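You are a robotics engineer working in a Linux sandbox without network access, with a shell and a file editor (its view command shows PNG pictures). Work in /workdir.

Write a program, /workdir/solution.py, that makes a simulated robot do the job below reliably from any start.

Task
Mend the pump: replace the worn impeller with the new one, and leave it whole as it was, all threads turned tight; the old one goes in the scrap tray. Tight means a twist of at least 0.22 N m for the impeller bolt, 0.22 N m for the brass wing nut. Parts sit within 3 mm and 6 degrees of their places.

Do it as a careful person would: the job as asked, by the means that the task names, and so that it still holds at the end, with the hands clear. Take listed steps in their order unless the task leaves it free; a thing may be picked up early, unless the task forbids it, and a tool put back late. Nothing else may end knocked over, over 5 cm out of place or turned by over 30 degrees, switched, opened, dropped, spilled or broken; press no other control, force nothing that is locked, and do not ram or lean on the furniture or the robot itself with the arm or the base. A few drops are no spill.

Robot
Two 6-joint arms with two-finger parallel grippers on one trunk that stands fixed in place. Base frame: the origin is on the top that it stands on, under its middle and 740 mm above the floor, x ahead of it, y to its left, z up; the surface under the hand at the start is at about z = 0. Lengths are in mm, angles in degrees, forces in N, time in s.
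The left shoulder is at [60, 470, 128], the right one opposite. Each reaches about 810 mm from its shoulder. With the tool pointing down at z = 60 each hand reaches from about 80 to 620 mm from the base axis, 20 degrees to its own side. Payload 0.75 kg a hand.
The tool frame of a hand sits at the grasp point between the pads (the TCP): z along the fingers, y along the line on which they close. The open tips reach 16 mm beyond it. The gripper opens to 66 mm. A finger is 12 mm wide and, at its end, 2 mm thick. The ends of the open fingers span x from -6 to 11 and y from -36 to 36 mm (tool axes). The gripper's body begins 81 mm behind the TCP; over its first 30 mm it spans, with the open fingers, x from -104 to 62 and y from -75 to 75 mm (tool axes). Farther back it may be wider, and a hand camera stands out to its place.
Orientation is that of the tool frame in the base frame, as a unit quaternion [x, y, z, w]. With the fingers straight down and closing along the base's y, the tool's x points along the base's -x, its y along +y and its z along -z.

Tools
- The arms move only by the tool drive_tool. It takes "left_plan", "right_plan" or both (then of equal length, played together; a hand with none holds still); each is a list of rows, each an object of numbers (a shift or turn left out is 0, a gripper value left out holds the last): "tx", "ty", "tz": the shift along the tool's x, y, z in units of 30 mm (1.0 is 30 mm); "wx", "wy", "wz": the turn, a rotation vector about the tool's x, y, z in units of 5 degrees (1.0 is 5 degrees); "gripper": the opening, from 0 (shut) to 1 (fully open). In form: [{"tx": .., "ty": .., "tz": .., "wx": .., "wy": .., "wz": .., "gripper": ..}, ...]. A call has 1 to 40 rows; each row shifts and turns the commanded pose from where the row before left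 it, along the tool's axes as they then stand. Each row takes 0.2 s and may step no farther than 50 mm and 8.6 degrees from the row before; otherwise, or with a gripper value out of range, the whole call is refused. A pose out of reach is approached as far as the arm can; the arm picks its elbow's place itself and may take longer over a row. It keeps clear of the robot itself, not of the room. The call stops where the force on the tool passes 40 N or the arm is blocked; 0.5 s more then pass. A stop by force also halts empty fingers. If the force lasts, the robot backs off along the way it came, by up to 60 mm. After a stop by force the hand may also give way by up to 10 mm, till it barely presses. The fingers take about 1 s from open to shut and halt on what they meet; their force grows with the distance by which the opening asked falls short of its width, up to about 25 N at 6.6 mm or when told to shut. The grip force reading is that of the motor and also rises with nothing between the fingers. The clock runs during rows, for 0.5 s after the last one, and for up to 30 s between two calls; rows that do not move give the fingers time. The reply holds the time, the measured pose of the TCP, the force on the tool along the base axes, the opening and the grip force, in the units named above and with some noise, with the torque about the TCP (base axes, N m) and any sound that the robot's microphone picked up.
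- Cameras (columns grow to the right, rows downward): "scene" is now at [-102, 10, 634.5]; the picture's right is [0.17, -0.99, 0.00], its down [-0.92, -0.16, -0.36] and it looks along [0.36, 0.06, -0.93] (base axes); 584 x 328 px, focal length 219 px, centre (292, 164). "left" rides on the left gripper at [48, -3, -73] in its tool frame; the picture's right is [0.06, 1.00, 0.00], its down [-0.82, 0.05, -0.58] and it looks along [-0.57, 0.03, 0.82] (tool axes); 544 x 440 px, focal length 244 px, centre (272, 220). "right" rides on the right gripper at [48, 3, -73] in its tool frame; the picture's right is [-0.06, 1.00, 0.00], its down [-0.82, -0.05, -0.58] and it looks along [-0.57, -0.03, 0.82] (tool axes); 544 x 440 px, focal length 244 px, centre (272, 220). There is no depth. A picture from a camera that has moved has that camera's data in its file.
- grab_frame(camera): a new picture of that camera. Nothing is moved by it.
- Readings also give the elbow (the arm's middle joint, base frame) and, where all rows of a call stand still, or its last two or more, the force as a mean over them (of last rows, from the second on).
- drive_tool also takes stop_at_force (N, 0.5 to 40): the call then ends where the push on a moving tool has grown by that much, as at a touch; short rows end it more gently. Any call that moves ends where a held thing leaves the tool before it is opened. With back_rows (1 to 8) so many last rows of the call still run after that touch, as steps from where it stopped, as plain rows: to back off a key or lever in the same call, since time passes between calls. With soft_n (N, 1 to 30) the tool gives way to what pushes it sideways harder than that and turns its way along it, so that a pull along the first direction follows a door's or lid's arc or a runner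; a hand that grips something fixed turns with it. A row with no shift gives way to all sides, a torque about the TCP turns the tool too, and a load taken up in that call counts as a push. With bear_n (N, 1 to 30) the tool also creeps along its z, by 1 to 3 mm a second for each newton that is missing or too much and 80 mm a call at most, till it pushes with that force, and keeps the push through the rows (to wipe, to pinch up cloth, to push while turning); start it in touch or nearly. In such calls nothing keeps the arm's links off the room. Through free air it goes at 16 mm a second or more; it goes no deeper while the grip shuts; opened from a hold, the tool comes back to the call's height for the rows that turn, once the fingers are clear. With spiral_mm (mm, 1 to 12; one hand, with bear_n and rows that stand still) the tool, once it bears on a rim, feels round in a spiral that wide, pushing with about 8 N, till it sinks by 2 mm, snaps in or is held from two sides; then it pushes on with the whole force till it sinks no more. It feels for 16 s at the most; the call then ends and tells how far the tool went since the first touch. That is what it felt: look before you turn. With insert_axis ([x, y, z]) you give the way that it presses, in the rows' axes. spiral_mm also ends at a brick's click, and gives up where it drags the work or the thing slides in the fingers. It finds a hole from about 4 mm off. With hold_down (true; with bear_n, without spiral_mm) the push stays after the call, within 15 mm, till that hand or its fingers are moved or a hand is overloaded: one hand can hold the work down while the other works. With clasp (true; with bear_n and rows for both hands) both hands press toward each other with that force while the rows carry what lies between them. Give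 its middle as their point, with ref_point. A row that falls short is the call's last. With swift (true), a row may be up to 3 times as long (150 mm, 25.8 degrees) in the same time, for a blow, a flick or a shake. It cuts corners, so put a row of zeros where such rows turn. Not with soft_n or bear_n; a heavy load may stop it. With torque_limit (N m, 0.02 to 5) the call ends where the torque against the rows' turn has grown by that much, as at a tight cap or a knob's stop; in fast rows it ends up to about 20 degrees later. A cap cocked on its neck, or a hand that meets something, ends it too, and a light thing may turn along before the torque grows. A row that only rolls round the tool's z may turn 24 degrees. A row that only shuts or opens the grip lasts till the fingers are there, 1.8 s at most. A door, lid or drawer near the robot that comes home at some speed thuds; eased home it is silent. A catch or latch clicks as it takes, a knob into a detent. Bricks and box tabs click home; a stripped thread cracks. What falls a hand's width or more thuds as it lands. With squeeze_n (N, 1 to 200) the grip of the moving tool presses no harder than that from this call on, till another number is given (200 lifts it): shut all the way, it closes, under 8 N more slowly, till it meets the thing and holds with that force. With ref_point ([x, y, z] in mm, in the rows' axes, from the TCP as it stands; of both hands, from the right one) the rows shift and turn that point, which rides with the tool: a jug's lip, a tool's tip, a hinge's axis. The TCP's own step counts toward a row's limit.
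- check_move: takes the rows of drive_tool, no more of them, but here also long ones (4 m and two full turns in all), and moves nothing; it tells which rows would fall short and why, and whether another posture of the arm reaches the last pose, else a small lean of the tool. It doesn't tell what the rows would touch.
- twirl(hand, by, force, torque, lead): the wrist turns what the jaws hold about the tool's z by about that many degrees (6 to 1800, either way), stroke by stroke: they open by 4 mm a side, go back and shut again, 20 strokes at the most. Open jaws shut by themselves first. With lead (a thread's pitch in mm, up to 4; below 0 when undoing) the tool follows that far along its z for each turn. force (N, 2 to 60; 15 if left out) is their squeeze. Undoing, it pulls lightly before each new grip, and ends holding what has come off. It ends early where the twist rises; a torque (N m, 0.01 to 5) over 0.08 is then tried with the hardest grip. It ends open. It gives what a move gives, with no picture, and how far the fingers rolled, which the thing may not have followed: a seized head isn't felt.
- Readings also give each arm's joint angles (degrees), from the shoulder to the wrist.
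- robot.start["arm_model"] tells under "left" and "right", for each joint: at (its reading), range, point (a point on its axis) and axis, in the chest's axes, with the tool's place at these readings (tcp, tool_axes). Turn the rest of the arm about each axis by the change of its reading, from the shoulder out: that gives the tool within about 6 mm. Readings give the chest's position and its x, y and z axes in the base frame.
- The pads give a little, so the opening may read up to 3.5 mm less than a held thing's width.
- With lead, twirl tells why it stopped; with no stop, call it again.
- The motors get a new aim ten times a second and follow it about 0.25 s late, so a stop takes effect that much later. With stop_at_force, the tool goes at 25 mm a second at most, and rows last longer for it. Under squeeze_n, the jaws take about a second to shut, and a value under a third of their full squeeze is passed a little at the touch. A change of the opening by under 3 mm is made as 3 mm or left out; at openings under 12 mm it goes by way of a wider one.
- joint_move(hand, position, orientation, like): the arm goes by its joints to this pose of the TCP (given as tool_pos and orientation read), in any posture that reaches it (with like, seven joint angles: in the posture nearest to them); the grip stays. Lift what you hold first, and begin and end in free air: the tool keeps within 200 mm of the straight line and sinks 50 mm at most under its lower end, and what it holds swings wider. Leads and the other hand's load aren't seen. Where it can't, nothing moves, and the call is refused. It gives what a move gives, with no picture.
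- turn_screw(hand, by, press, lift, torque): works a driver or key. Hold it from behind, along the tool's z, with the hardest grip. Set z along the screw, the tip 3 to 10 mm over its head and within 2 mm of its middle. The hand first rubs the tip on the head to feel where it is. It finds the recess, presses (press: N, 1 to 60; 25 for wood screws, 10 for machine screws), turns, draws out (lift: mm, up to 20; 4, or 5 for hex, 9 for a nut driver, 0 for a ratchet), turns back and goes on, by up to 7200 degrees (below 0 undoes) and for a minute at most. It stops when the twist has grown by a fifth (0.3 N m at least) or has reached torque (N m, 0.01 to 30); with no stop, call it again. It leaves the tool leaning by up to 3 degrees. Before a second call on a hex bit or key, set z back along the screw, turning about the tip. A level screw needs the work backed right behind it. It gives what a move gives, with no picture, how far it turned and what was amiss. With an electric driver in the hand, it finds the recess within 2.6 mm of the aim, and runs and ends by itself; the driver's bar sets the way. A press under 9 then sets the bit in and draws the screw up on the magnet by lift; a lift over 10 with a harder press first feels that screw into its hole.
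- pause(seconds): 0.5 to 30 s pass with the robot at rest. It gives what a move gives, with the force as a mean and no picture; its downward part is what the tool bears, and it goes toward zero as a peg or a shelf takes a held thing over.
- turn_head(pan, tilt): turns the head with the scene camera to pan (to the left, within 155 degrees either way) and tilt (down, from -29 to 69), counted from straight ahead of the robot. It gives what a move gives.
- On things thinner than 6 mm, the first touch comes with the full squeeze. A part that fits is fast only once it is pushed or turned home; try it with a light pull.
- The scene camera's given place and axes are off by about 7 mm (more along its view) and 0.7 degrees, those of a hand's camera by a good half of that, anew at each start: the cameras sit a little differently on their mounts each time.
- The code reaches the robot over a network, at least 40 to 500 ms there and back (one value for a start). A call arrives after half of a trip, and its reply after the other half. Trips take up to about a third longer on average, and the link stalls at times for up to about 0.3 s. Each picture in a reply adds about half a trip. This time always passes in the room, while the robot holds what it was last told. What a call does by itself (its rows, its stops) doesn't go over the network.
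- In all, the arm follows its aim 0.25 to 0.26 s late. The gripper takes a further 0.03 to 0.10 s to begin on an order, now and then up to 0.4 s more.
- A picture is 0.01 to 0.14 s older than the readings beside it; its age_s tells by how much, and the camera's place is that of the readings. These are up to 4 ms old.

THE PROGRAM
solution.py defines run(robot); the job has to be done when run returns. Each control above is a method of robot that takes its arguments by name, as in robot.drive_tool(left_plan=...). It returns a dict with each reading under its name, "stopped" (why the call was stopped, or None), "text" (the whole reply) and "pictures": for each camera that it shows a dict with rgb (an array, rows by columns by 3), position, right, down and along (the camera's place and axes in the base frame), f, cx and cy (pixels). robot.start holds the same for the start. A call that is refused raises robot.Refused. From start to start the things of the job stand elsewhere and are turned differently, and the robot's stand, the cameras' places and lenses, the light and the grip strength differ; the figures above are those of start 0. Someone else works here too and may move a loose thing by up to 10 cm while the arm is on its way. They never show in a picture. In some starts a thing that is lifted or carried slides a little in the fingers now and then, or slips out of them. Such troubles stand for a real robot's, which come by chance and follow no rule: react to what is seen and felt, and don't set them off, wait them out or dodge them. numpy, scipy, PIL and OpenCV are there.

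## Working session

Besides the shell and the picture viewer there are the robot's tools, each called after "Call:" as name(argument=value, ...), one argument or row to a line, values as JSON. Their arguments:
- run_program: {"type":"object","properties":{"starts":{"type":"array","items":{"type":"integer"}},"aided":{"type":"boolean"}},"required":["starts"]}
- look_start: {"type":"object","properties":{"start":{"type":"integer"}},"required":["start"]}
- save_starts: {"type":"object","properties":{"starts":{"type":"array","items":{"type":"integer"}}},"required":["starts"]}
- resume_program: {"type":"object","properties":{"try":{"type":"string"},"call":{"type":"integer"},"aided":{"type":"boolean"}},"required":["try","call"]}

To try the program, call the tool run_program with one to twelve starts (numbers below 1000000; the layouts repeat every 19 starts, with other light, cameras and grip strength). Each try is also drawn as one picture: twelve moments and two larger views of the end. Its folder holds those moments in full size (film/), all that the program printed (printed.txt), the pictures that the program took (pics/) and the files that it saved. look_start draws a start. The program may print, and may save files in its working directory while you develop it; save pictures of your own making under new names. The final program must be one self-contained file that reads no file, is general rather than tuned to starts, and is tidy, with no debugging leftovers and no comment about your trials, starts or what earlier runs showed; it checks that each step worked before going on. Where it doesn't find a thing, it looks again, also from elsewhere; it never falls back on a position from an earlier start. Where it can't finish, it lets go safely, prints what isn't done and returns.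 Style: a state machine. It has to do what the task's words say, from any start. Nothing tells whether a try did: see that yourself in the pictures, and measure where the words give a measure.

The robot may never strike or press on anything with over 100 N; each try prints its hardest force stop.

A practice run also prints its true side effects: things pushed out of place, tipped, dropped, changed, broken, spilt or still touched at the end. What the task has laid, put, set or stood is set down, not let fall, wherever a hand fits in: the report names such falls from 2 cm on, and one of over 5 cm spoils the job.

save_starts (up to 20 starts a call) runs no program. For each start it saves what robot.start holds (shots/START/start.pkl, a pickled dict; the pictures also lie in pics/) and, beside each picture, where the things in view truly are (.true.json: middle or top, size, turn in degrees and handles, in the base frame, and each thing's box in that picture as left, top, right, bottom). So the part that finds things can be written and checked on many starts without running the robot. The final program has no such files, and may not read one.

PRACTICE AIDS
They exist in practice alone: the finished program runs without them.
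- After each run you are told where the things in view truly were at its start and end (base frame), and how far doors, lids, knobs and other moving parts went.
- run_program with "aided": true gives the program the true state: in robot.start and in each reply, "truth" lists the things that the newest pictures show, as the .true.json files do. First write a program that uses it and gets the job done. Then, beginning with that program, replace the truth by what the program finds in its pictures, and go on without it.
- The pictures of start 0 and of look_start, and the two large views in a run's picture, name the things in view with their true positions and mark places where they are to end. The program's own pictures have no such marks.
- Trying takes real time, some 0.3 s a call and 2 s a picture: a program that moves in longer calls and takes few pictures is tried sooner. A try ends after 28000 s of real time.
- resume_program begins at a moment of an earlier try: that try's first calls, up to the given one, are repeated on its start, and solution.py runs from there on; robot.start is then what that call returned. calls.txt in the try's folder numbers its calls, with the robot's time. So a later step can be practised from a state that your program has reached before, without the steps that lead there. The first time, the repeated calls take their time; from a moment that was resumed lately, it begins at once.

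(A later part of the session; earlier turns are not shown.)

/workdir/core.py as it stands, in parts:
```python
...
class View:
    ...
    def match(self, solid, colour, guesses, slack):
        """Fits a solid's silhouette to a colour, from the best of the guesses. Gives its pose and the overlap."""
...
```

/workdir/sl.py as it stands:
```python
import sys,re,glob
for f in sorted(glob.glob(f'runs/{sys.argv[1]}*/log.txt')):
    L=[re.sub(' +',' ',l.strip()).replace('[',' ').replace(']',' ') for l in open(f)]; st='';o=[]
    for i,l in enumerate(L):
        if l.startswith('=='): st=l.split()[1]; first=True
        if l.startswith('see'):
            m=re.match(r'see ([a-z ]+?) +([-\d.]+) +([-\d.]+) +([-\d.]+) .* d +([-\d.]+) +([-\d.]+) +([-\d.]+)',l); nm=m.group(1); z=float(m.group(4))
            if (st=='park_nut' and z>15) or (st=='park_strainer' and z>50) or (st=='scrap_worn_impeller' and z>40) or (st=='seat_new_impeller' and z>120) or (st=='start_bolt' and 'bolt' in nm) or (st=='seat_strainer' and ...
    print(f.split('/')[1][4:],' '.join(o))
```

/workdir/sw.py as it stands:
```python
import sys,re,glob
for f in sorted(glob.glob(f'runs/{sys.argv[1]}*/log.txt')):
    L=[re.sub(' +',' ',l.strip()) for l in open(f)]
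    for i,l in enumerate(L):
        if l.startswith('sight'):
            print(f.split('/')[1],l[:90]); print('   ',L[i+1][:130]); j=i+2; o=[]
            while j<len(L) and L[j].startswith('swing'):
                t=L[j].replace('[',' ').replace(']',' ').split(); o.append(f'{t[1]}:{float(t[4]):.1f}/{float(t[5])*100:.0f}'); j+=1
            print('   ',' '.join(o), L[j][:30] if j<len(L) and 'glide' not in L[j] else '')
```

Call:
run_program(
  starts=[19,27,32,34,35,20,21,22,23,28,30,31],
  aided=true,
)

```text
start 19: the program ran to its end; ended at 1047 s after 882 calls; force stops 0; side effects: pump bolt is still touched; picture: runs/054_start19/film.png
truly, at the start (base frame, mm): new impeller middle [126.0, -70.0, 10.0], turned 87.0 degrees; pump strainer middle [140.0, 100.0, 134.0], turned -90.0 degrees; brass wing nut middle [140.0, 162.0, 154.0], turned -90.0 degrees; brass wing nut middle [140.0, 38.0, 154.0], turned -90.0 degrees; worn impeller middle [140.0, 100.0, 108.0], turned -90.0 degrees; scrap tray top [17.0, -212.0, 4.0], turned 100.0 degrees; leaflet middle [456.0, 378.0, 133.0], turned -90.0 degrees; yellow hex key middle [209.0, -136.0, 62.0], turned 0.0 degrees
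truly, at the end (base frame, mm): new impeller middle [126.0, -70.0, 10.0], turned 87.0 degrees; pump strainer middle [253.0, 354.0, 26.0], turned -89.0 degrees; impeller bolt middle [233.0, 452.0, 304.0], turned -100.0 degrees; brass wing nut middle [24.0, 277.0, 12.0], turned 59.0 degrees; brass wing nut middle [214.0, -286.0, 12.0], turned 29.0 degrees; worn impeller middle [19.0, -208.0, 14.0], turned -75.0 degrees; scrap tray top [18.0, -209.0, 4.0], turned 100.0 degrees; scrap tray middle [18.0, -209.0, 15.0], turned -80.0 degrees; yellow hex key middle [209.0, -134.0, 62.0], turned 0.0 degrees; leaflet middle [456.0, 378.0, 133.0], turned -90.0 degrees
scrap_worn_impeller: the scrap tray is not where it was expected
scrap_worn_impeller: the scrap tray is not where it was expected
scrap_worn_impeller: the scrap tray is not where it was expected

start 27: the program ran to its end; ended at 853 s after 610 calls; force stops 0; side effects: pump key is still touched; picture: runs/054_start27/film.png
truly, at the start (base frame, mm): new impeller middle [145.0, -41.0, 10.0], turned -141.0 degrees; pump strainer middle [140.0, 100.0, 134.0], turned -90.0 degrees; brass wing nut middle [140.0, 162.0, 154.0], turned -90.0 degrees; brass wing nut middle [140.0, 38.0, 154.0], turned -90.0 degrees; worn impeller middle [140.0, 100.0, 108.0], turned -90.0 degrees; scrap tray top [84.0, -267.0, 4.0], turned 91.0 degrees; leaflet middle [382.0, 430.0, 133.0], turned -100.0 degrees; yellow hex key middle [209.0, -136.0, 62.0], turned 0.0 degrees; scrap tray middle [84.0, -267.0, 15.0], turned -89.0 degrees
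truly, at the end (base frame, mm): new impeller middle [145.0, -41.0, 10.0], turned -141.0 degrees; pump strainer middle [22.0, 279.0, 26.0], turned -90.0 degrees; impeller bolt middle [140.0, 100.0, 120.0], turned -90.0 degrees; brass wing nut middle [192.0, 318.0, 12.0], turned 92.0 degrees; brass wing nut middle [268.0, -292.0, 12.0], turned 14.0 degrees; worn impeller middle [140.0, 100.0, 108.0], turned -90.0 degrees; scrap tray top [84.0, -267.0, 4.0], turned 91.0 degrees; yellow hex key middle [133.0, 106.0, 175.0], turned 105.0 degrees; leaflet middle [382.0, 430.0, 133.0], turned -100.0 degrees; scrap tray middle [84.0, -267.0, 15.0], turned -89.0 degrees
loosen_bolt: the key has missed the socket
loosen_bolt: the key has missed the socket
loosen_bolt: the key has slipped

start 32: the program ran to its end; ended at 827 s after 723 calls; force stops 0; side effects: none; picture: runs/054_start32/film.png
truly, at the start (base frame, mm): new impeller middle [125.0, -81.0, 10.0], turned 170.0 degrees; pump strainer middle [190.0, 100.0, 134.0], turned -90.0 degrees; brass wing nut middle [190.0, 162.0, 154.0], turned -90.0 degrees; brass wing nut middle [190.0, 38.0, 154.0], turned -90.0 degrees; worn impeller middle [190.0, 100.0, 108.0], turned -90.0 degrees; scrap tray top [158.0, -238.0, 4.0], turned 73.0 degrees; leaflet middle [493.0, 228.0, 133.0], turned -88.0 degrees; yellow hex key middle [259.0, -136.0, 62.0], turned 0.0 degrees; scrap tray middle [158.0, -238.0, 15.0], turned -107.0 degrees
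truly, at the end (base frame, mm): new impeller middle [125.0, -81.0, 10.0], turned 170.0 degrees; pump strainer middle [45.0, 267.0, 26.0], turned -89.0 degrees; impeller bolt middle [190.0, 100.0, 120.0], turned -68.0 degrees; brass wing nut middle [226.0, 334.0, 12.0], turned 121.0 degrees; brass wing nut middle [347.0, -291.0, 12.0], turned -1.0 degrees; worn impeller middle [190.0, 100.0, 108.0], turned -90.0 degrees; scrap tray top [158.0, -238.0, 4.0], turned 73.0 degrees; yellow hex key middle [371.0, -136.0, 58.0], turned -180.0 degrees; scrap tray middle [158.0, -238.0, 15.0], turned -107.0 degrees; leaflet middle [493.0, 228.0, 133.0], turned -88.0 degrees
return_key: the key jams in its hole
return_key: the key jams in its hole
return_key: the hex key is not where it was expected

start 34: the program ran to its end; ended at 1252 s after 878 calls; force stops 0; side effects: pump bolt is still touched; picture: runs/054_start34/film.png
truly, at the start (base frame, mm): new impeller middle [48.0, -120.0, 10.0], turned -85.0 degrees; pump strainer middle [190.0, 0.0, 134.0], turned -90.0 degrees; brass wing nut middle [190.0, 62.0, 154.0], turned -90.0 degrees; brass wing nut middle [190.0, -62.0, 154.0], turned -90.0 degrees; worn impeller middle [190.0, 0.0, 108.0], turned -90.0 degrees; scrap tray top [44.0, -265.0, 4.0], turned 95.0 degrees; yellow hex key middle [259.0, -236.0, 62.0], turned 0.0 degrees; scrap tray middle [44.0, -265.0, 15.0], turned -85.0 degrees; leaflet middle [464.0, 80.0, 133.0], turned -98.0 degrees
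truly, at the end (base frame, mm): new impeller middle [48.0, -120.0, 10.0], turned -85.0 degrees; pump strainer middle [149.0, 218.0, 26.0], turned -89.0 degrees; impeller bolt middle [227.0, 452.0, 308.0], turned -102.0 degrees; brass wing nut middle [291.0, 288.0, 12.0], turned 90.0 degrees; brass wing nut middle [279.0, -404.0, 12.0], turned -2.0 degrees; worn impeller middle [39.0, -258.0, 14.0], turned -97.0 degrees; scrap tray top [43.0, -265.0, 4.0], turned 95.0 degrees; scrap tray middle [43.0, -265.0, 15.0], turned -85.0 degrees; yellow hex key middle [261.0, -238.0, 62.0], turned -3.0 degrees
scrap_worn_impeller: the scrap tray is not where it was expected
scrap_worn_impeller: the scrap tray is not where it was expected
scrap_worn_impeller: stopped in row 1 (right hand): the held thing left the tool; the commanded pose is now th

start 35: the program ran to its end; ended at 793 s after 599 calls; force stops 0; side effects: pump key is still touched; picture: runs/054_start35/film.png
truly, at the start (base frame, mm): new impeller middle [19.0, -138.0, 10.0], turned -83.0 degrees; pump strainer middle [190.0, 0.0, 134.0], turned -90.0 degrees; brass wing nut middle [190.0, 62.0, 154.0], turned -90.0 degrees; brass wing nut middle [190.0, -62.0, 154.0], turned -90.0 degrees; worn impeller middle [190.0, 0.0, 108.0], turned -90.0 degrees; scrap tray top [80.0, -278.0, 4.0], turned 98.0 degrees; yellow hex key middle [259.0, -236.0, 62.0], turned 0.0 degrees; leaflet middle [387.0, 335.0, 133.0], turned -89.0 degrees; scrap tray middle [80.0, -278.0, 15.0], turned -82.0 degrees
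truly, at the end (base frame, mm): new impeller middle [19.0, -138.0, 10.0], turned -83.0 degrees; pump strainer middle [153.0, 218.0, 26.0], turned -91.0 degrees; impeller bolt middle [190.0, 0.0, 120.0], turned 59.0 degrees; brass wing nut middle [28.0, 149.0, 12.0], turned 88.0 degrees; worn impeller middle [190.0, 0.0, 108.0], turned -90.0 degrees; scrap tray top [80.0, -278.0, 4.0], turned 98.0 degrees; yellow hex key middle [191.0, 1.0, 213.0], turned 73.0 degrees; leaflet middle [387.0, 335.0, 133.0], turned -89.0 degrees; scrap tray middle [80.0, -278.0, 15.0], turned -82.0 degrees

start 20: the program ran to its end; ended at 1847 s after 1496 calls; force stops 0; side effects: none; picture: runs/054_start20/film.png
truly, at the start (base frame, mm): new impeller middle [122.0, -53.0, 10.0], turned -160.0 degrees; pump strainer middle [140.0, 100.0, 134.0], turned -90.0 degrees; brass wing nut middle [140.0, 162.0, 154.0], turned -90.0 degrees; brass wing nut middle [140.0, 38.0, 154.0], turned -90.0 degrees; worn impeller middle [140.0, 100.0, 108.0], turned -90.0 degrees; scrap tray top [31.0, -227.0, 4.0], turned 98.0 degrees; leaflet middle [440.0, 361.0, 133.0], turned -86.0 degrees; yellow hex key middle [209.0, -136.0, 62.0], turned 0.0 degrees
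truly, at the end (base frame, mm): new impeller middle [140.0, 100.0, 108.0], turned -171.0 degrees; pump strainer middle [140.0, 99.0, 134.0], turned -90.0 degrees; brass wing nut middle [140.0, 162.0, 154.0], turned -150.0 degrees; brass wing nut middle [140.0, 38.0, 154.0], turned 119.0 degrees; worn impeller middle [38.0, -228.0, 14.0], turned -89.0 degrees; scrap tray top [32.0, -225.0, 4.0], turned 98.0 degrees; leaflet middle [440.0, 361.0, 133.0], turned -86.0 degrees; yellow hex key middle [209.0, -138.0, 62.0], turned 0.0 degrees; scrap tray middle [32.0, -225.0, 15.0], turned -82.0 degrees
scrap_worn_impeller: the scrap tray is not where it was expected
seat_new_impeller: the new impeller has slipped out of the fingers
seat_new_impeller: stopped in row 1 (right hand): the held thing left the tool; the commanded pose is now the 
take_key: the key sticks in its block
tighten_nut: the fingers have missed the right wing nut

start 21: the program ran to its end; ended at 977 s after 824 calls; force stops 0; side effects: pump bolt is still touched; picture: runs/054_start21/film.png
truly, at the start (base frame, mm): new impeller middle [185.0, -94.0, 10.0], turned 157.0 degrees; pump strainer middle [190.0, 50.0, 134.0], turned -90.0 degrees; brass wing nut middle [190.0, 112.0, 154.0], turned -90.0 degrees; brass wing nut middle [190.0, -12.0, 154.0], turned -90.0 degrees; worn impeller middle [190.0, 50.0, 108.0], turned -90.0 degrees; scrap tray top [123.0, -233.0, 4.0], turned 93.0 degrees; yellow hex key middle [259.0, -186.0, 62.0], turned 0.0 degrees; scrap tray middle [123.0, -233.0, 15.0], turned -87.0 degrees; leaflet middle [480.0, 330.0, 133.0], turned -99.0 degrees
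truly, at the end (base frame, mm): new impeller middle [185.0, -94.0, 10.0], turned 157.0 degrees; pump strainer middle [230.0, 268.0, 26.0], turned -90.0 degrees; impeller bolt middle [228.0, 453.0, 306.0], turned -102.0 degrees; brass wing nut middle [49.0, 223.0, 12.0], turned 59.0 degrees; brass wing nut middle [313.0, -353.0, 12.0], turned -3.0 degrees; worn impeller middle [132.0, -238.0, 14.0], turned -74.0 degrees; scrap tray top [123.0, -233.0, 4.0], turned 93.0 degrees; scrap tray middle [123.0, -233.0, 15.0], turned -87.0 degrees; yellow hex key middle [261.0, -188.0, 62.0], turned 1.0 degrees; leaflet middle [480.0, 330.0, 133.0], turned -99.0 degrees
scrap_worn_impeller: the scrap tray is not where it was expected
scrap_worn_impeller: the scrap tray is not where it was expected
scrap_worn_impeller: the scrap tray is not where it was expected

start 22: the program ran to its end; ended at 851 s after 554 calls; force stops 0; side effects: pump key is still touched; picture: runs/054_start22/film.png
truly, at the start (base frame, mm): new impeller middle [77.0, -139.0, 10.0], turned -162.0 degrees; pump strainer middle [190.0, 50.0, 134.0], turned -90.0 degrees; brass wing nut middle [190.0, 112.0, 154.0], turned -90.0 degrees; brass wing nut middle [190.0, -12.0, 154.0], turned -90.0 degrees; worn impeller middle [190.0, 50.0, 108.0], turned -90.0 degrees; scrap tray top [119.0, -295.0, 4.0], turned 72.0 degrees; yellow hex key middle [259.0, -186.0, 62.0], turned 0.0 degrees; leaflet middle [478.0, 157.0, 133.0], turned -101.0 degrees; scrap tray middle [119.0, -295.0, 15.0], turned -108.0 degrees
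truly, at the end (base frame, mm): new impeller middle [77.0, -139.0, 10.0], turned -162.0 degrees; pump strainer middle [221.0, 269.0, 26.0], turned -90.0 degrees; impeller bolt middle [190.0, 50.0, 120.0], turned 58.0 degrees; brass wing nut middle [62.0, 232.0, 12.0], turned 58.0 degrees; brass wing nut middle [308.0, -338.0, 12.0], turned 0.0 degrees; worn impeller middle [190.0, 50.0, 108.0], turned -90.0 degrees; scrap tray top [119.0, -295.0, 4.0], turned 72.0 degrees; yellow hex key middle [192.0, 51.0, 209.0], turned 74.0 degrees; leaflet middle [478.0, 157.0, 133.0], turned -101.0 degrees; scrap tray middle [119.0, -295.0, 15.0], turned -108.0 degrees

start 23: the program ran to its end; ended at 1943 s after 1412 calls; force stops 0; side effects: none; picture: runs/054_start23/film.png
truly, at the start (base frame, mm): new impeller middle [-2.0, -249.0, 10.0], turned 113.0 degrees; pump strainer middle [190.0, 50.0, 134.0], turned -90.0 degrees; brass wing nut middle [190.0, 112.0, 154.0], turned -90.0 degrees; brass wing nut middle [190.0, -12.0, 154.0], turned -90.0 degrees; worn impeller middle [190.0, 50.0, 108.0], turned -90.0 degrees; scrap tray top [176.0, -297.0, 4.0], turned 122.0 degrees; yellow hex key middle [259.0, -186.0, 62.0], turned 0.0 degrees; leaflet middle [445.0, 312.0, 133.0], turned -105.0 degrees; scrap tray middle [176.0, -297.0, 15.0], turned -58.0 degrees
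truly, at the end (base frame, mm): new impeller middle [190.0, 50.0, 108.0], turned 65.0 degrees; pump strainer middle [190.0, 51.0, 134.0], turned -90.0 degrees; brass wing nut middle [190.0, 112.0, 154.0], turned -145.0 degrees; brass wing nut middle [190.0, -12.0, 154.0], turned 112.0 degrees; worn impeller middle [182.0, -296.0, 14.0], turned -136.0 degrees; scrap tray top [176.0, -297.0, 4.0], turned 122.0 degrees; yellow hex key middle [259.0, -187.0, 62.0], turned -2.0 degrees; leaflet middle [445.0, 312.0, 133.0], turned -105.0 degrees; scrap tray middle [176.0, -297.0, 15.0], turned -58.0 degrees
return_key: the key jams in its hole

start 28: the program ran to its end; ended at 996 s after 823 calls; force stops 0; side effects: pump bolt is still touched; picture: runs/054_start28/film.png
truly, at the start (base frame, mm): new impeller middle [122.0, -126.0, 10.0], turned 54.0 degrees; pump strainer middle [190.0, 50.0, 134.0], turned -90.0 degrees; brass wing nut middle [190.0, 112.0, 154.0], turned -90.0 degrees; brass wing nut middle [190.0, -12.0, 154.0], turned -90.0 degrees; worn impeller middle [190.0, 50.0, 108.0], turned -90.0 degrees; scrap tray top [214.0, -297.0, 4.0], turned 88.0 degrees; yellow hex key middle [259.0, -186.0, 62.0], turned 0.0 degrees; leaflet middle [459.0, 231.0, 133.0], turned -97.0 degrees; scrap tray middle [214.0, -297.0, 15.0], turned -92.0 degrees
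truly, at the end (base frame, mm): new impeller middle [122.0, -126.0, 10.0], turned 54.0 degrees; pump strainer middle [144.0, 266.0, 26.0], turned -90.0 degrees; impeller bolt middle [225.0, 453.0, 304.0], turned -102.0 degrees; brass wing nut middle [275.0, 353.0, 12.0], turned 104.0 degrees; brass wing nut middle [48.0, -255.0, 12.0], turned 74.0 degrees; worn impeller middle [221.0, -298.0, 14.0], turned -106.0 degrees; scrap tray top [214.0, -296.0, 4.0], turned 88.0 degrees; scrap tray middle [214.0, -296.0, 15.0], turned -92.0 degrees; yellow hex key middle [261.0, -188.0, 62.0], turned -1.0 degrees; leaflet middle [459.0, 231.0, 133.0], turned -97.0 degrees
scrap_worn_impeller: the scrap tray is not where it was expected
scrap_worn_impeller: the scrap tray is not where it was expected
scrap_worn_impeller: the scrap tray is not where it was expected

start 30: the program ran to its end; ended at 830 s after 584 calls; force stops 0; side effects: pump key is still touched; picture: runs/054_start30/film.png
truly, at the start (base frame, mm): new impeller middle [96.0, -108.0, 10.0], turned 118.0 degrees; pump strainer middle [190.0, 50.0, 134.0], turned -90.0 degrees; brass wing nut middle [190.0, 112.0, 154.0], turned -90.0 degrees; brass wing nut middle [190.0, -12.0, 154.0], turned -90.0 degrees; worn impeller middle [190.0, 50.0, 108.0], turned -90.0 degrees; scrap tray top [55.0, -256.0, 4.0], turned 82.0 degrees; yellow hex key middle [259.0, -186.0, 62.0], turned 0.0 degrees; scrap tray middle [55.0, -256.0, 15.0], turned -98.0 degrees; leaflet middle [380.0, 390.0, 133.0], turned -98.0 degrees
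truly, at the end (base frame, mm): new impeller middle [96.0, -108.0, 10.0], turned 118.0 degrees; pump strainer middle [55.0, 229.0, 26.0], turned -90.0 degrees; impeller bolt middle [190.0, 50.0, 120.0], turned -61.0 degrees; brass wing nut middle [178.0, 297.0, 12.0], turned 77.0 degrees; brass wing nut middle [241.0, -335.0, 12.0], turned 16.0 degrees; worn impeller middle [190.0, 50.0, 108.0], turned -90.0 degrees; scrap tray top [55.0, -256.0, 4.0], turned 82.0 degrees; yellow hex key middle [196.0, 53.0, 158.0], turned 55.0 degrees; leaflet middle [380.0, 390.0, 133.0], turned -98.0 degrees; scrap tray middle [55.0, -256.0, 15.0], turned -98.0 degrees
loosen_bolt: the key has slipped
loosen_bolt: the key has missed the socket

start 31: the program ran to its end; ended at 716 s after 598 calls; force stops 0; side effects: pump key is still touched; picture: runs/054_start31/film.png
truly, at the start (base frame, mm): new impeller middle [66.0, -118.0, 10.0], turned -51.0 degrees; pump strainer middle [190.0, 50.0, 134.0], turned -90.0 degrees; brass wing nut middle [190.0, 112.0, 154.0], turned -90.0 degrees; brass wing nut middle [190.0, -12.0, 154.0], turned -90.0 degrees; worn impeller middle [190.0, 50.0, 108.0], turned -90.0 degrees; scrap tray top [108.0, -264.0, 4.0], turned 78.0 degrees; yellow hex key middle [259.0, -186.0, 62.0], turned 0.0 degrees; leaflet middle [440.0, 198.0, 133.0], turned -87.0 degrees; scrap tray middle [108.0, -264.0, 15.0], turned -102.0 degrees
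truly, at the end (base frame, mm): new impeller middle [66.0, -118.0, 10.0], turned -51.0 degrees; pump strainer middle [152.0, 269.0, 26.0], turned -90.0 degrees; impeller bolt middle [190.0, 50.0, 120.0], turned -60.0 degrees; brass wing nut middle [28.0, 192.0, 12.0], turned 60.0 degrees; brass wing nut middle [291.0, -348.0, 12.0], turned -1.0 degrees; worn impeller middle [190.0, 50.0, 108.0], turned -90.0 degrees; scrap tray top [108.0, -264.0, 4.0], turned 78.0 degrees; yellow hex key middle [263.0, -183.0, 92.0], turned -1.0 degrees; scrap tray middle [108.0, -264.0, 15.0], turned -102.0 degrees; leaflet middle [440.0, 198.0, 133.0], turned -87.0 degrees
return_key: the key jams in its hole
return_key: the key jams in its hole
return_key: the key jams in its hole
```

```bash
cd /workdir && python3 sw.py 054 | cut -c1-260
```

```text
054_start19 sight [-1.22 1.1 6.67] d [-0.04 1.63 -2.29 -0.49 0.1 0. ] 1.98 [-113, -43]
    glide 2 7.7 7.7 [[0.9, 0.8], [1.4, 1.5], [4.2, 0.3]]
     
054_start20 sight [-0.1 2.33 13.23] d [ 0.39 1.11 -1.76 -1.19 0.2 0. ] 1.92 [-114, -44]
    glide 5 8.6 9.5 [[2.3, 2.2, 1.6, 0.4, -0.5], [0.4, 0.5, 0.6, 0.5, -0.3], [10.7, 10.4, 5.0, 0.7, -3.3]]
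     
054_start20 sight [-0.28 3.47 8.03] d [-0.44 3.33 -4.76 -0.04 -1.28 0. ] 1.77 [-114, -44]
    glide 3 8.35 8.4 [[3.4, 3.2, 3.2], [0.7, 0.7, 0.8], [5.5, 1.2, 0.4]]
     
054_start21 sight [-2.39 1.93 11.04] d [-1.08 1.63 -2.44 -0.76 0.86 0. ] 1.62 [-108, -38]
    glide 6 4.9 5.4 [[1.6, 1.2, 0.3, 0.6, -0.7], [2.9, 3.0, 1.6, 0.9, 0.7], [8.4, 5.7, 2.3, 1.5, -1.7]]
     
054_start22 sight [-1.68 2.55 12.93] d [-1.53 2.7 -1.01 -0.41 1.29 -0. ] 1.67 [-108, -38]
    glide 7 4.7 4.6 [[1.8, 0.8, 0.9, 0.9, -0.1], [1.1, 1.1, 0.2, 0.2, -0.0], [7.9, 4.7, 3.6, 1.9, -1.2]]
     
054_start22 sight [-3.53 3.12 13.2 ] d [-2.31 2.35 -0.94 0.29 0.89 -0. ] 1.74 [-108, -38]
    glide 6 4.8 4.8 [[2.5, 2.8, 1.2, 1.5, 0.2], [4.2, 3.4, 2.7, 1.1, 1.2], [10.6, 9.0, 4.0, 3.6, -1.2]]
     
054_start22 sight [-2.45 1.97 9.7 ] d [-1.63 2.69 -0.98 0.1 -0.57 0. ] 1.94 [-108, -38]
    glide 5 5.0 5.0 [[1.3, 2.1, 1.4, 1.3, -0.0], [2.9, 2.1, 1.5, -0.1, -0.2], [7.2, 7.1, 4.4, 2.5, -0.2]]
     
054_start23 sight [0.03 1.51 7.44] d [ 0.72 2.08 -3.01 -0.29 -0.58 0. ] 1.83 [-103, -38]
    glide 4 5.3 5.5 [[1.5, 1.5, 1.3, 0.4], [0.3, 0.3, 0.3, 0.2], [4.9, 4.6, 2.2, -0.3]]
     
054_start23 sight [0.23 2.12 9.06] d [-0.46 2.33 -3.16 -0.16 -1.2 -0. ] 1.78 [-103, -38]
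    glide 5 5.3 6.0 [[2.1, 2.1, 2.0, 1.4, 0.6], [0.3, 0.3, 0.0, 0.0, 0.3], [6.6, 6.2, 4.4, 1.2, -1.5]]
     
054_start27 sight [-1.32 1.75 8.22] d [-0.55 1.19 -2.04 -0.54 0.29 0. ] 2.05 [-113, -43]
    glide 4 8.0 8.0 [[1.6, 1.3, 1.5, 0.8], [1.5, 1.6, 0.6, -0.1], [5.7, 3.8, 2.8, -1.2]]
     
054_start27 sight [-0.25 4.54 8.79] d [ 0.88 4.81 -2.92 2.18 -0.73 0. ] 1.83 [-113, -43]
    glide 15 12.6 15.0 [[4.1, 4.0, 4.0, 3.9, 3.6], [0.5, 0.3, 0.4, 0.2, 0.2], [4.1, 4.1, 4.0, 4.0, 4.0]]
     
054_start27 sight [2.4 6.26 6.61] d [ 2.49 4.96 -5.54 1.06 -0.33 -0. ] 1.93 [-113, -43]
    glide 5 11.15 12.9 [[6.5, 6.5, 6.9, 6.6, 7.1], [-1.6, -1.1, -0.4, 0.3, -0.0], [4.1, 4.2, 4.3, 1.7, -1.9]]
     
054_start28 sight [-0.38 1.35 10.19] d [-0.39 1.87 -2.71 -0.62 0.08 0. ] 1.69 [-107, -37]
    glide 6 4.95 5.5 [[1.4, 1.1, 1.0, 0.6, -0.2], [0.9, 0.7, 0.5, 0.7, -0.2], [7.6, 5.4, 4.4, 1.7, -0.9]]
     
054_start30 sight [2.32 5.34 5.96] d [ 3.34 4.4 -7.09 0.5 -2.26 -0. ] 2.19 [-82, -37]
    glide 3 6.15 6.3 [[5.7, 5.2, 4.6], [-0.9, -0.8, -0.8], [3.5, 1.4, -0.2]]
     
054_start30 sight [ 1.76 8.77 12.91] d [ 2.53 8.88 -5.21 1.3 -0.32 -0. ] 1.85 [-82, -37]
    glide 20 8.0 8.0 [[4.8, 4.6, 3.1, 2.7, 2.7], [-0.7, -0.4, 0.1, 0.2, 0.8], [1.7, 1.4, 1.5, 1.4, -0.5]]
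     
054_start30 sight [-2.92 15.81 27.38] d [-1.56 16.02 8.6 6.02 2.19 -0. ] 1.93 [-82, -37]
    glide 28 8.75 13.5 [[1.9, 1.7, 1.4, 1.4, 0.9], [-0.1, 0.0, 0.1, 0.1, 0.6], [7.8, 7.7, 7.4, 7.5, 7.4]]
     
054_start31 sight [-0.81 1.33 11.29] d [-0.16 0.98 -1.72 -0.69 0.81 -0. ] 1.65 [-108, -38]
    glide 7 5.5 4.8 [[0.9, -0.1, -0.0, 0.4, 0.4], [1.0, -0.1, -0.1, -0.2, -0.1], [6.4, 2.4, 2.3, 0.9, 0.3]]
     
054_start32 sight [0.3 0.82 9.21] d [ 0.44 0.82 -1.31 -1.12 -0.37 -0. ] 2.08 [-105, -35]
    glide 4 11.3 12.1 [[0.9, 1.1, 1.0, 0.4], [-0.1, 0.1, 0.2, 0.4], [6.7, 2.3, 2.0, -3.1]]
     
054_start34 sight [ 1.58 0.53 12.49] d [ 0.28 0.57 -0.64 -0.28 -0.54 -0. ] 1.73 [-109, -44]
    glide 9 5.5 3.5 [[-0.3, 0.0, -0.2, -0.3, -0.9], [-0.3, -0.1, 0.1, 0.1, 0.1], [4.9, 4.6, 4.4, 3.0, 0.7]]
     
054_start35 sight [-0.39 1.56 10.75] d [-0.34 2.4 -0.67 -0.09 0.53 0. ] 2.03 [-99, -44]
    glide 8 5.05 5.5 [[0.7, 0.7, 0.4, 0.0, -0.0], [0.9, 0.4, 0.4, 0.2, 0.0], [4.0, 2.9, 2.0, 0.8, -0.5]]
     
054_start35 sight [-1.42 2.09 11.43] d [-0.43 2.5 -0.21 0.22 -0.03 -0. ] 1.86 [-99, -44]
    glide 7 4.95 5.0 [[1.9, 0.6, 0.5, 0.3, 0.1], [1.0, 0.0, -0.1, -0.0, 0.0], [6.5, 3.3, 2.8, 0.8, 0.0]]
     
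054_start35 sight [-1.7 1.62 11.92] d [-0.57 2.3 -0.72 0.03 0.28 0. ] 1.95 [-99, -44]
    glide 7 4.85 4.3 [[0.9, 0.5, 0.5, 0.1, -0.4], [2.2, 1.1, -0.1, -0.2, -0.3], [6.0, 4.4, 3.4, 1.6, 0.0]]
     
```

```bash
cd /workdir && grep -h -E "see scrap|  tray|spot scrap" runs/054_start{19,34,20,21,23,28}/log.txt | sed 's/  */ /g' | cut -c1-120; python3 sl.py 054
```

```text
 spot scrap tray [ 14.23 -204.64 22. ] 1.05
 spot scrap tray [ 19.75 -214. 22. ] 1.05
 spot scrap tray [ 19.64 -213.97 22. ] 1.05
 see scrap tray [ 13.85 -212.6 3.97] 11 0.0 d [-5.79 1.38 -0.03] 1.23
 tray 0.89
 see scrap tray [ 14.71 -217.77 3.72] 9 0.0 d [ 0.86 -5.18 -0.25] 0.86
 spot scrap tray [ 16.34 -192.68 21.97] 0.6
 spot scrap tray [ 22.09 -221.66 21.97] 0.7
 tray 0.74
 see scrap tray [ 14.72 -217.14 3.71] 11 0.0 d [-7.37 4.52 -0.26] 0.84
 spot scrap tray [ 10.23 -190.63 21.97] 0.64
 see scrap tray [ 14.49 -216.9 3.71] 11 0.0 d [ 4.26 -26.27 -0.26] 0.84
 spot scrap tray [ 16.35 -210.01 21.97] 0.71
 tray 0.91
 see scrap tray [ 14.79 -217.51 3.7 ] 11 0.0 d [-1.56 -7.5 -0.26] 0.82
 spot scrap tray [ 14.14 -187.44 21.97] 0.61
 see scrap tray [ 14.72 -217.37 3.7 ] 11 0.0 d [ 0.58 -29.93 -0.27] 0.82
 spot scrap tray [ 57.29 -251.56 22. ] 1.01
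 spot scrap tray [ 56.35 -257.98 22. ] 1.01
 spot scrap tray [ 56.33 -258. 22. ] 1.01
 see scrap tray [ 44.41 -261.02 3.97] 4 0.0 d [-11.92 -3.02 -0.03] 1.26
 tray 0.9
 see scrap tray [ 44.8 -263.44 3.66] 3 0.0 d [ 0.39 -2.42 -0.31] 0.9
 spot scrap tray [ 58.08 -243.28 21.97] 0.63
 see scrap tray [ 45.14 -263.75 3.66] 4 0.0 d [-12.94 -20.47 -0.3 ] 0.9
 spot scrap tray [ 55.9 -266.35 21.97] 0.68
 tray 0.6
 spot scrap tray [ 56.36 -258.02 21.97] 1.01
 see scrap tray [ 44.69 -264.19 3.82] 4 0.0 d [-11.67 -6.17 -0.15] 1.37
 see scrap tray [ 44.83 -264.43 3.51] 4 0.0 d [ 0.14 -0.24 -0.31] 0.91
 spot scrap tray [ 55.7 -241.85 21.82] 0.63
 see scrap tray [ 44.79 -264.44 3.5 ] 4 0.0 d [-10.92 -22.59 -0.32] 0.91
 spot scrap tray [ 54.2 -264.21 21.82] 0.69
 tray 0.6
 spot scrap tray [ 55.94 -257.84 21.82] 1.01
 see scrap tray [ 44.21 -263.8 3.69] 4 0.0 d [-11.72 -5.95 -0.13] 1.37
 spot scrap tray [ 36.94 -216.63 22. ] 1.03
 spot scrap tray [ 29.36 -224.98 22. ] 1.03
 spot scrap tray [ 29.33 -225.06 22. ] 1.03
 see scrap tray [ 25.44 -225.91 3.97] 8 0.0 d [-3.89 -0.85 -0.03] 1.29
 tray 0.9
 see scrap tray [ 26.63 -229.17 3.89] 8 0.0 d [ 1.18 -3.27 -0.08] 0.82
 spot scrap tray [ 30.66 -204.79 21.97] 0.54
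 spot scrap tray [ 32.47 -232.42 21.97] 0.69
 tray 0.75
 see scrap tray [ 26.78 -226.13 3.85] 8 0.0 d [-5.69 6.29 -0.12] 1.33
 spot scrap tray [ 125.18 -237.59 22. ] 1.05
 spot scrap tray [ 127.73 -234.01 22. ] 1.05
 spot scrap tray [ 127.79 -233.97 22. ] 1.05
 see scrap tray [ 121.75 -232.83 3.97] 4 0.0 d [-6.04 1.14 -0.03] 1.3
 tray 0.88
 see scrap tray [ 121.57 -232.97 3.8 ] 2 0.0 d [-0.18 -0.14 -0.17] 0.86
 spot scrap tray [ 134.81 -218.24 21.97] 0.58
 spot scrap tray [ 132.83 -241.1 21.97] 0.7
 tray 0.66
 spot scrap tray [ 127.98 -233.83 21.97] 1.05
 see scrap tray [ 122.27 -232.89 3.89] 1 0.0 d [-5.71 0.94 -0.08] 1.24
 see scrap tray [ 121.88 -233.41 3.76] 1 0.0 d [-0.39 -0.52 -0.13] 0.87
 spot scrap tray [ 136.27 -217.85 21.89] 0.56
 spot scrap tray [ 131.9 -242.26 21.89] 0.7
 tray 0.74
 see scrap tray [ 122.09 -232.25 3.72] 2 0.0 d [-9.82 10. -0.17] 0.8
 spot scrap tray [ 129.13 -208.55 21.89] 0.59
 spot scrap tray [ 163.8 -299.66 22. ] 1.07
 spot scrap tray [ 180.23 -292. 22. ] 1.06
 spot scrap tray [ 180.15 -291.69 22. ] 1.07
 see scrap tray [ 174.65 -298.04 3.97] 32 0.0 d [-5.49 -6.36 -0.03] 1.38
 tray 0.97
 see scrap tray [ 173.63 -298.18 3.74] 31 0.0 d [-1.02 -0.14 -0.23] 1.39
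 spot scrap tray [ 218.66 -294.87 22. ] 1.06
 spot scrap tray [ 223.02 -298.49 22. ] 1.06
 spot scrap tray [ 222.92 -298.34 22. ] 1.06
 see scrap tray [ 210.22 -298.22 3.98] -3 0.0 d [-12.7 0.12 -0.02] 1.4
 tray 0.97
 see scrap tray [ 211.36 -298.15 3.78] -3 0.0 d [ 1.15 0.07 -0.2 ] 0.9
 spot scrap tray [ 228.7 -279.86 21.98] 0.64
 see scrap tray [ 212.16 -298.23 3.78] -3 0.0 d [-16.54 -18.36 -0.2 ] 0.89
 spot scrap tray [ 220.5 -314.11 21.98] 0.63
 tray 0.63
 spot scrap tray [ 223.08 -297.67 21.98] 1.06
 see scrap tray [ 211.38 -298.19 3.88] -2 0.0 d [-11.7 -0.51 -0.1 ] 1.4
 see scrap tray [ 211.1 -297.82 3.72] -3 0.0 d [-0.28 0.36 -0.17] 0.92
 spot scrap tray [ 226.53 -281.31 21.88] 0.64
 see scrap tray [ 211.11 -297.79 3.71] -3 0.0 d [-15.42 -16.48 -0.17] 0.92
 spot scrap tray [ 218.67 -311.64 21.88] 0.64
 tray 0.7
 spot scrap tray [ 223.42 -297.89 21.88] 1.06
 see scrap tray [ 213.49 -298.6 3.79] -2 0.0 d [-9.93 -0.71 -0.1 ] 1.37
 see scrap tray [ 211.28 -298.29 3.61] -3 0.0 d [-2.21 0.31 -0.18] 0.92
 spot scrap tray [ 227.96 -279.81 21.79] 0.62
 see scrap tray [ 211.33 -298.31 3.61] -3 0.0 d [-16.63 -18.49 -0.18] 0.92
start19 nut(-0,0,-0.2) nut(0,-0,0.6) stra(-0,0,0.0) impe(-0,-0,-0.1) impe(-0,-0,0.1) impe(-0,0,0.2)
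start20 nut(-0,0,0.2) nut(-0,-0,-0.4) stra(-0,-0,-0.1) impe(-0,0,-0.1) impe(0,-0,0.2) impe(0,0,0.2) bolt(0,-0,-3.6) stra(0,0,0.1) nut(-0,0,0.2) nut(-0,0,-0.1)
start21 nut(-0,0,0.3) nut(-0,-0,-0.0) stra(-0,-0,0.0) impe(-0,0,-0.1) impe(-0,0,0.2) impe(0,-0,-0.1) impe(-0,0,0.2)
start22 nut(-0,0,-0.0) nut(-0,-0,0.1) stra(-0,-0,0.1)
start23 nut(-0,0,0.1) nut(0,-0,1.1) stra(-0,0,-0.0) impe(0,0,-0.2) impe(0,0,0.0) bolt(-0,-0,-1.2) stra(0,-1,-0.0) nut(-0,0,0.2) nut(0,0,-0.3)
start27 nut(-0,0,-1.4) nut(-0,-0,0.3) stra(-0,-0,0.1)
start28 nut(-0,-0,0.0) nut(0,-0,1.0) stra(-0,1,0.3) impe(0,0,-0.1) impe(0,0,0.0) impe(-0,0,-0.0) impe(0,0,-0.0) impe(-0,-0,0.1)
start30 nut(-0,0,0.2) nut(-0,-0,-0.2) stra(-0,0,0.2)
start31 nut(-0,0,1.3) nut(-0,0,-0.5) stra(-0,-0,-0.0)
start32 nut(-0,-0,-0.2) nut(-0,-0,-0.3) stra(-0,0,0.1)
start34 nut(-0,0,-4.0) nut(-0,-0,0.5) stra(-0,-0,0.1) impe(1,0,-3.2) impe(1,-0,0.6) impe(1,1,-1.9) impe(0,0,-3.2) impe(-0,0,-0.0)
start35 nut(-0,0,0.1) nut(-0,-0,0.2) stra(-0,0,0.3)
```

```bash
cd /workdir && cat > sw.py <<'F'
import sys,re,glob
for f in sorted(sum([glob.glob(f'runs/{a}*/log.txt') for a in sys.argv[1:]],[])):
    L=[re.sub(' +',' ',l.strip()) for l in open(f)]
    for i,l in enumerate(L):
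        if l.startswith('sight'):
            j=i+1; g=[]
            while L[j].startswith('glide'):
                m=re.match(r'glide (\d+) (\S+) (\S+) (.*)',L[j]); e=eval(m.group(4)); g.append(f'{m.group(1)}({e[0][-1]},{e[1][-1]},{e[2][-1]})'); j+=1
            print(f.split('/')[1][4:],l[l.index(' d '):l.index('] [') if '] [' in l else 70][:42],' '.join(g)); o=[]
            while j<len(L) and L[j].startswith('swing'):
                t=L[j].replace('[',' ').replace(']',' ').split(); o.append(f'{float(t[4]):.1f}/{float(t[5])*100:.0f}'); j+=1
            print('   ',' '.join(o), L[j][:30] if j<len(L) and 'glide' not in L[j] else '')
F
python3 sw.py 054
```

```text
start19  d [-0.04 1.63 -2.29 -0.49 0.1 0. ] 1.98 [ 2(0.8,1.5,0.3) 5(-0.4,-0.9,3.0) 11(0.9,0.7,-0.2) 5(-0.3,-0.4,4.2) 8(-0.7,0.2,-1.1) 8(0.6,0.5,-0.9)
    -1.4/11 -1.4/8 -1.5/2 -1.6/4 -3.8/-1 -4.2/7 -4.2/6 -4.3/1 -4.5/31 -4.6/26 -4.7/23 -4.7/20 -4.7/17 -4.7/18 -4.7/17 -4.6/22 
start20  d [ 0.39 1.11 -1.76 -1.19 0.2 0. ] 1.92 [ 5(-0.5,-0.3,-3.3) 5(-0.3,-0.5,3.1) 11(0.0,0.6,-1.0) 13(-0.5,-0.2,-1.2)
    -1.4/10 -1.4/8 -1.5/7 -1.6/-0 -3.6/-1 -3.8/-0 -2.6/9 -3.3/31 -3.4/30 -3.4/27 -3.5/19 -3.5/16 -3.5/16 -3.4/20 -3.4/20 -3.5/19 
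start20  d [-0.44 3.33 -4.76 -0.04 -1.28 0. ] 1.77 3(3.2,0.8,0.4) 6(-1.2,-0.4,4.6) 8(0.3,0.2,-1.8) 16(-0.3,0.7,-2.0)
    -4.5/15 -4.3/24 -4.3/16 -4.3/22 -4.5/34 -4.5/44 -4.5/51 -4.5/55 -4.5/56 -4.4/68 
start21  d [-1.08 1.63 -2.44 -0.76 0.86 0. ] 1.62  6(-0.7,0.7,-1.7) 6(0.1,-0.3,4.6) 13(-0.6,0.3,0.1) 5(0.1,-0.4,2.2) 14(-0.3,0.4,0.6) 7(1.4,0.6,-1.2)
    -1.3/7 -1.4/5 -1.6/1 -1.7/6 -1.8/6 -2.1/7 -4.3/-3 -4.2/5 -4.5/8 -4.3/10 -4.7/30 -4.8/30 -4.7/23 -4.8/20 -4.8/12 -4.8/21 -4.8/19 -4.8/19 
start22  d [-1.53 2.7 -1.01 -0.41 1.29 -0. ] 1.67  7(-0.1,-0.0,-1.2) 14(0.5,-0.4,-0.6)
    -0.5/11 -0.4/4 -0.5/5 -0.5/3 -0.5/5 -0.6/5 -0.9/-0 -3.0/8 -2.9/9 -2.5/15 -2.6/30 -2.5/36 -2.7/29 -2.6/25 -2.5/23 -2.5/24 -2.5/24 -2.4/25 
start22  d [-2.31 2.35 -0.94 0.29 0.89 -0. ] 1.74  6(0.2,1.2,-1.2) 6(-0.0,-1.1,3.0) 17(0.1,0.0,-1.7) 7(0.1,0.2,-3.2)
    -3.1/9 -2.9/8 -2.9/6 -2.6/4 -3.0/5 -2.7/4 -2.6/8 -2.7/15 -2.5/15 -2.5/16 -2.4/15 -2.5/10 -2.4/17 -2.5/20 -2.4/20 -2.5/22 -2.3/22 -2.3/23 
start22  d [-1.63 2.69 -0.98 0.1 -0.57 0. ] 1.94 [ 5(-0.0,-0.2,-0.2) 12(1.5,-0.4,-3.3)
    -3.0/-0 -2.9/5 -2.8/6 -2.6/-0 -2.8/6 -2.7/1 -2.8/11 -3.0/14 -2.5/14 -2.5/15 -2.6/12 -2.5/19 -2.6/18 -2.6/18 -2.4/21 -2.4/22 -2.4/23 -2.3/23 
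start23  d [ 0.72 2.08 -3.01 -0.29 -0.58 0. ] 1.83 4(0.4,0.2,-0.3) 5(0.7,0.1,-0.9)
    -1.0/9 -1.0/8 -1.1/10 -1.3/8 -1.1/4 -1.1/4 -3.5/6 -3.5/2 -3.5/9 -3.4/9 -3.3/32 -3.4/27 -3.5/22 -3.4/17 -3.3/19 -3.2/15 -3.0/16 -3.0/19 
start23  d [-0.46 2.33 -3.16 -0.16 -1.2 -0. ] 1.78 5(0.6,0.3,-1.5) 6(-0.2,0.2,2.1) 15(-0.2,-0.4,-2.5) 12(1.6,1.9,-2.1)
    -2.3/30 -2.4/44 -2.4/51 -2.5/61 -2.5/63 
start27  d [-0.55 1.19 -2.04 -0.54 0.29 0. ] 2.05  4(0.8,-0.1,-1.2) 5(-0.1,-0.5,5.7) 8(-0.7,1.5,-1.7) 4(-1.2,-0.1,0.6) 12(0.4,-0.0,-2.6) 9(-1.8,-0.1,8.2)
     TROUBLE the key has missed the
start27  d [ 0.88 4.81 -2.92 2.18 -0.73 0. ] 1.83  15(3.6,0.2,4.0) 7(-4.0,-2.2,5.2) 6(-1.1,0.6,13.2) 3(1.0,0.6,-4.9) 5(1.8,0.2,3.8) 6(-2.7,-1.4,4.1) 7(2.2,1.1,11.3) 5(-1.4,-0.3,4.1) 11(1.0,-0.1,4.0) 4(-2.1,-0.0,-0.7) 9(1.4,-0.1,6.4)
     TROUBLE the key has missed the
start27  d [ 2.49 4.96 -5.54 1.06 -0.33 -0. ] 1.93 5(7.1,-0.0,-1.9) 9(-3.7,-0.7,8.1) 9(-0.1,1.4,-0.3) 4(0.0,-0.6,8.8) 6(-0.3,-0.3,-0.8) 14(0.4,-0.2,0.3)
    0.3/11 0.5/7 0.5/7 0.5/9 0.6/8 -4.3/1 -5.5/5 -6.7/4 -5.3/2 -5.4/6 -6.4/6 -6.2/7 -7.7/9 TROUBLE the key has slipped
start28  d [-0.39 1.87 -2.71 -0.62 0.08 0. ] 1.69  6(-0.2,-0.2,-0.9) 11(0.9,0.2,-1.0)
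    -1.1/9 -1.1/8 -1.2/9 -1.3/6 -1.5/1 -1.7/1 -3.7/1 -3.8/5 -3.8/9 -3.8/12 -3.8/28 -3.8/23 -3.8/21 -3.6/18 -3.6/13 -3.6/17 -3.5/18 -3.5/19 
start30  d [ 3.34 4.4 -7.09 0.5 -2.26 -0. ] 2.19 [ 3(4.6,-0.8,-0.2) 8(-0.2,-0.3,3.0) 15(0.1,0.0,-1.1) 12(0.1,-0.1,-0.8)
    -1.2/5 -1.1/5 -0.8/5 -0.8/7 -0.8/8 -1.1/-0 -0.8/10 -3.0/12 -2.9/11 -2.7/13 -2.9/31 -2.8/30 -2.5/26 -2.5/22 -2.7/18 -2.7/19 -2.5/23 -2.5/19 
start30  d [ 2.53 8.88 -5.21 1.3 -0.32 -0. ] 1.85  20(2.7,0.8,-0.5) 7(-1.1,0.0,5.1) 17(0.4,0.4,0.7) 12(0.4,-0.6,-5.8)
    -5.4/-2 -5.6/6 -5.6/4 -6.6/8 -8.7/5 TROUBLE the key has slipped
start30  d [-1.56 16.02 8.6 6.02 2.19 -0. ] 1.93 [ 28(0.9,0.6,7.4) 4(-4.0,0.2,1.0) 19(0.0,-0.4,-0.4) 10(1.7,-1.1,-7.4)
     TROUBLE the key has missed the
start31  d [-0.16 0.98 -1.72 -0.69 0.81 -0. ] 1.65 7(0.4,-0.1,0.3) 7(0.6,0.6,-1.0)
    -0.8/9 -0.9/10 -0.9/10 -1.1/8 -1.1/2 -1.2/2 -2.0/-1 -3.5/1 -2.9/7 -3.7/7 -3.7/25 -3.5/24 -3.8/20 -4.0/16 -4.1/12 -3.7/13 -3.6/15 -3.6/13 
start32  d [ 0.44 0.82 -1.31 -1.12 -0.37 -0. ] 2.0 4(0.4,0.4,-3.1) 4(-1.5,-0.1,0.7) 9(0.8,0.8,-0.1) 4(-0.8,0.5,0.7) 11(1.0,0.5,-2.2) 4(0.6,0.3,0.3) 9(0.5,0.4,-1.0) 14(0.3,-0.1,-0.9)
    -0.8/10 -0.9/9 -0.7/7 -0.7/9 -0.9/5 -1.0/5 -1.0/-0 -1.2/8 -3.4/5 -3.3/7 -3.3/11 -3.3/17 -3.2/32 -3.2/32 -3.2/30 -3.1/23 -3.0/19 -3.0/20 
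start34  d [ 0.28 0.57 -0.64 -0.28 -0.54 -0. ] 1.7 9(-0.9,0.1,0.7) 6(0.0,0.9,4.5) 14(-0.1,-1.1,-0.2) 6(-0.4,0.4,1.5) 15(-0.6,-0.6,0.0) 5(-0.1,0.4,-0.0) 14(-0.7,-0.6,-0.8) 6(-0.5,0.7,0.2) 17(0.2,-1.3,-0.1) 6(-0.4,0.1,1.2) 18(1.6,-0.5,-0.8)
    -1.0/11 -0.8/12 -0.7/10 -1.1/-4 -1.0/-0 -0.8/1 -1.2/-3 -3.2/3 -3.2/6 -3.2/8 -3.2/28 -3.1/28 -3.0/23 -3.0/21 -2.9/14 -2.6/16 -2.7/18 -2.5/14 
start35  d [-0.34 2.4 -0.67 -0.09 0.53 0. ] 2.03 [ 8(-0.0,0.0,-0.5) 5(0.4,0.3,-0.4)
    -0.5/6 -0.5/7 -0.4/5 -0.2/3 -0.2/-0 -0.4/-1 -0.4/-3 -2.5/10 -2.4/7 -2.2/11 -2.2/33 -2.0/30 -2.0/26 -1.9/21 -1.8/14 -1.9/16 -1.8/18 -1.7/17 
start35  d [-0.43 2.5 -0.21 0.22 -0.03 -0. ] 1.86  7(0.1,0.0,0.0) 8(0.5,-0.3,-2.8)
    -2.5/9 -2.4/5 -2.4/3 -2.2/-2 -2.3/2 -2.0/5 -1.9/2 -1.9/7 -1.8/6 -1.8/15 -1.6/16 -1.7/17 -1.6/16 -1.7/19 -1.6/17 -1.3/13 -1.2/20 -1.3/20 
start35  d [-0.57 2.3 -0.72 0.03 0.28 0. ] 1.95 [- 7(-0.4,-0.3,0.0) 6(0.0,-0.6,2.4) 16(0.7,-0.7,0.6) 6(-0.5,-1.5,1.5) 17(0.3,-0.3,-0.9) 7(0.6,-0.7,-3.1)
    -2.9/5 -2.8/6 -2.6/1 -2.5/6 -2.6/3 -2.5/10 -2.7/10 -2.5/12 -2.5/10 -2.3/6 -2.3/16 -2.3/16 -2.1/15 -2.1/13 -2.2/16 -2.1/16 -2.0/20 -2.0/17 
```

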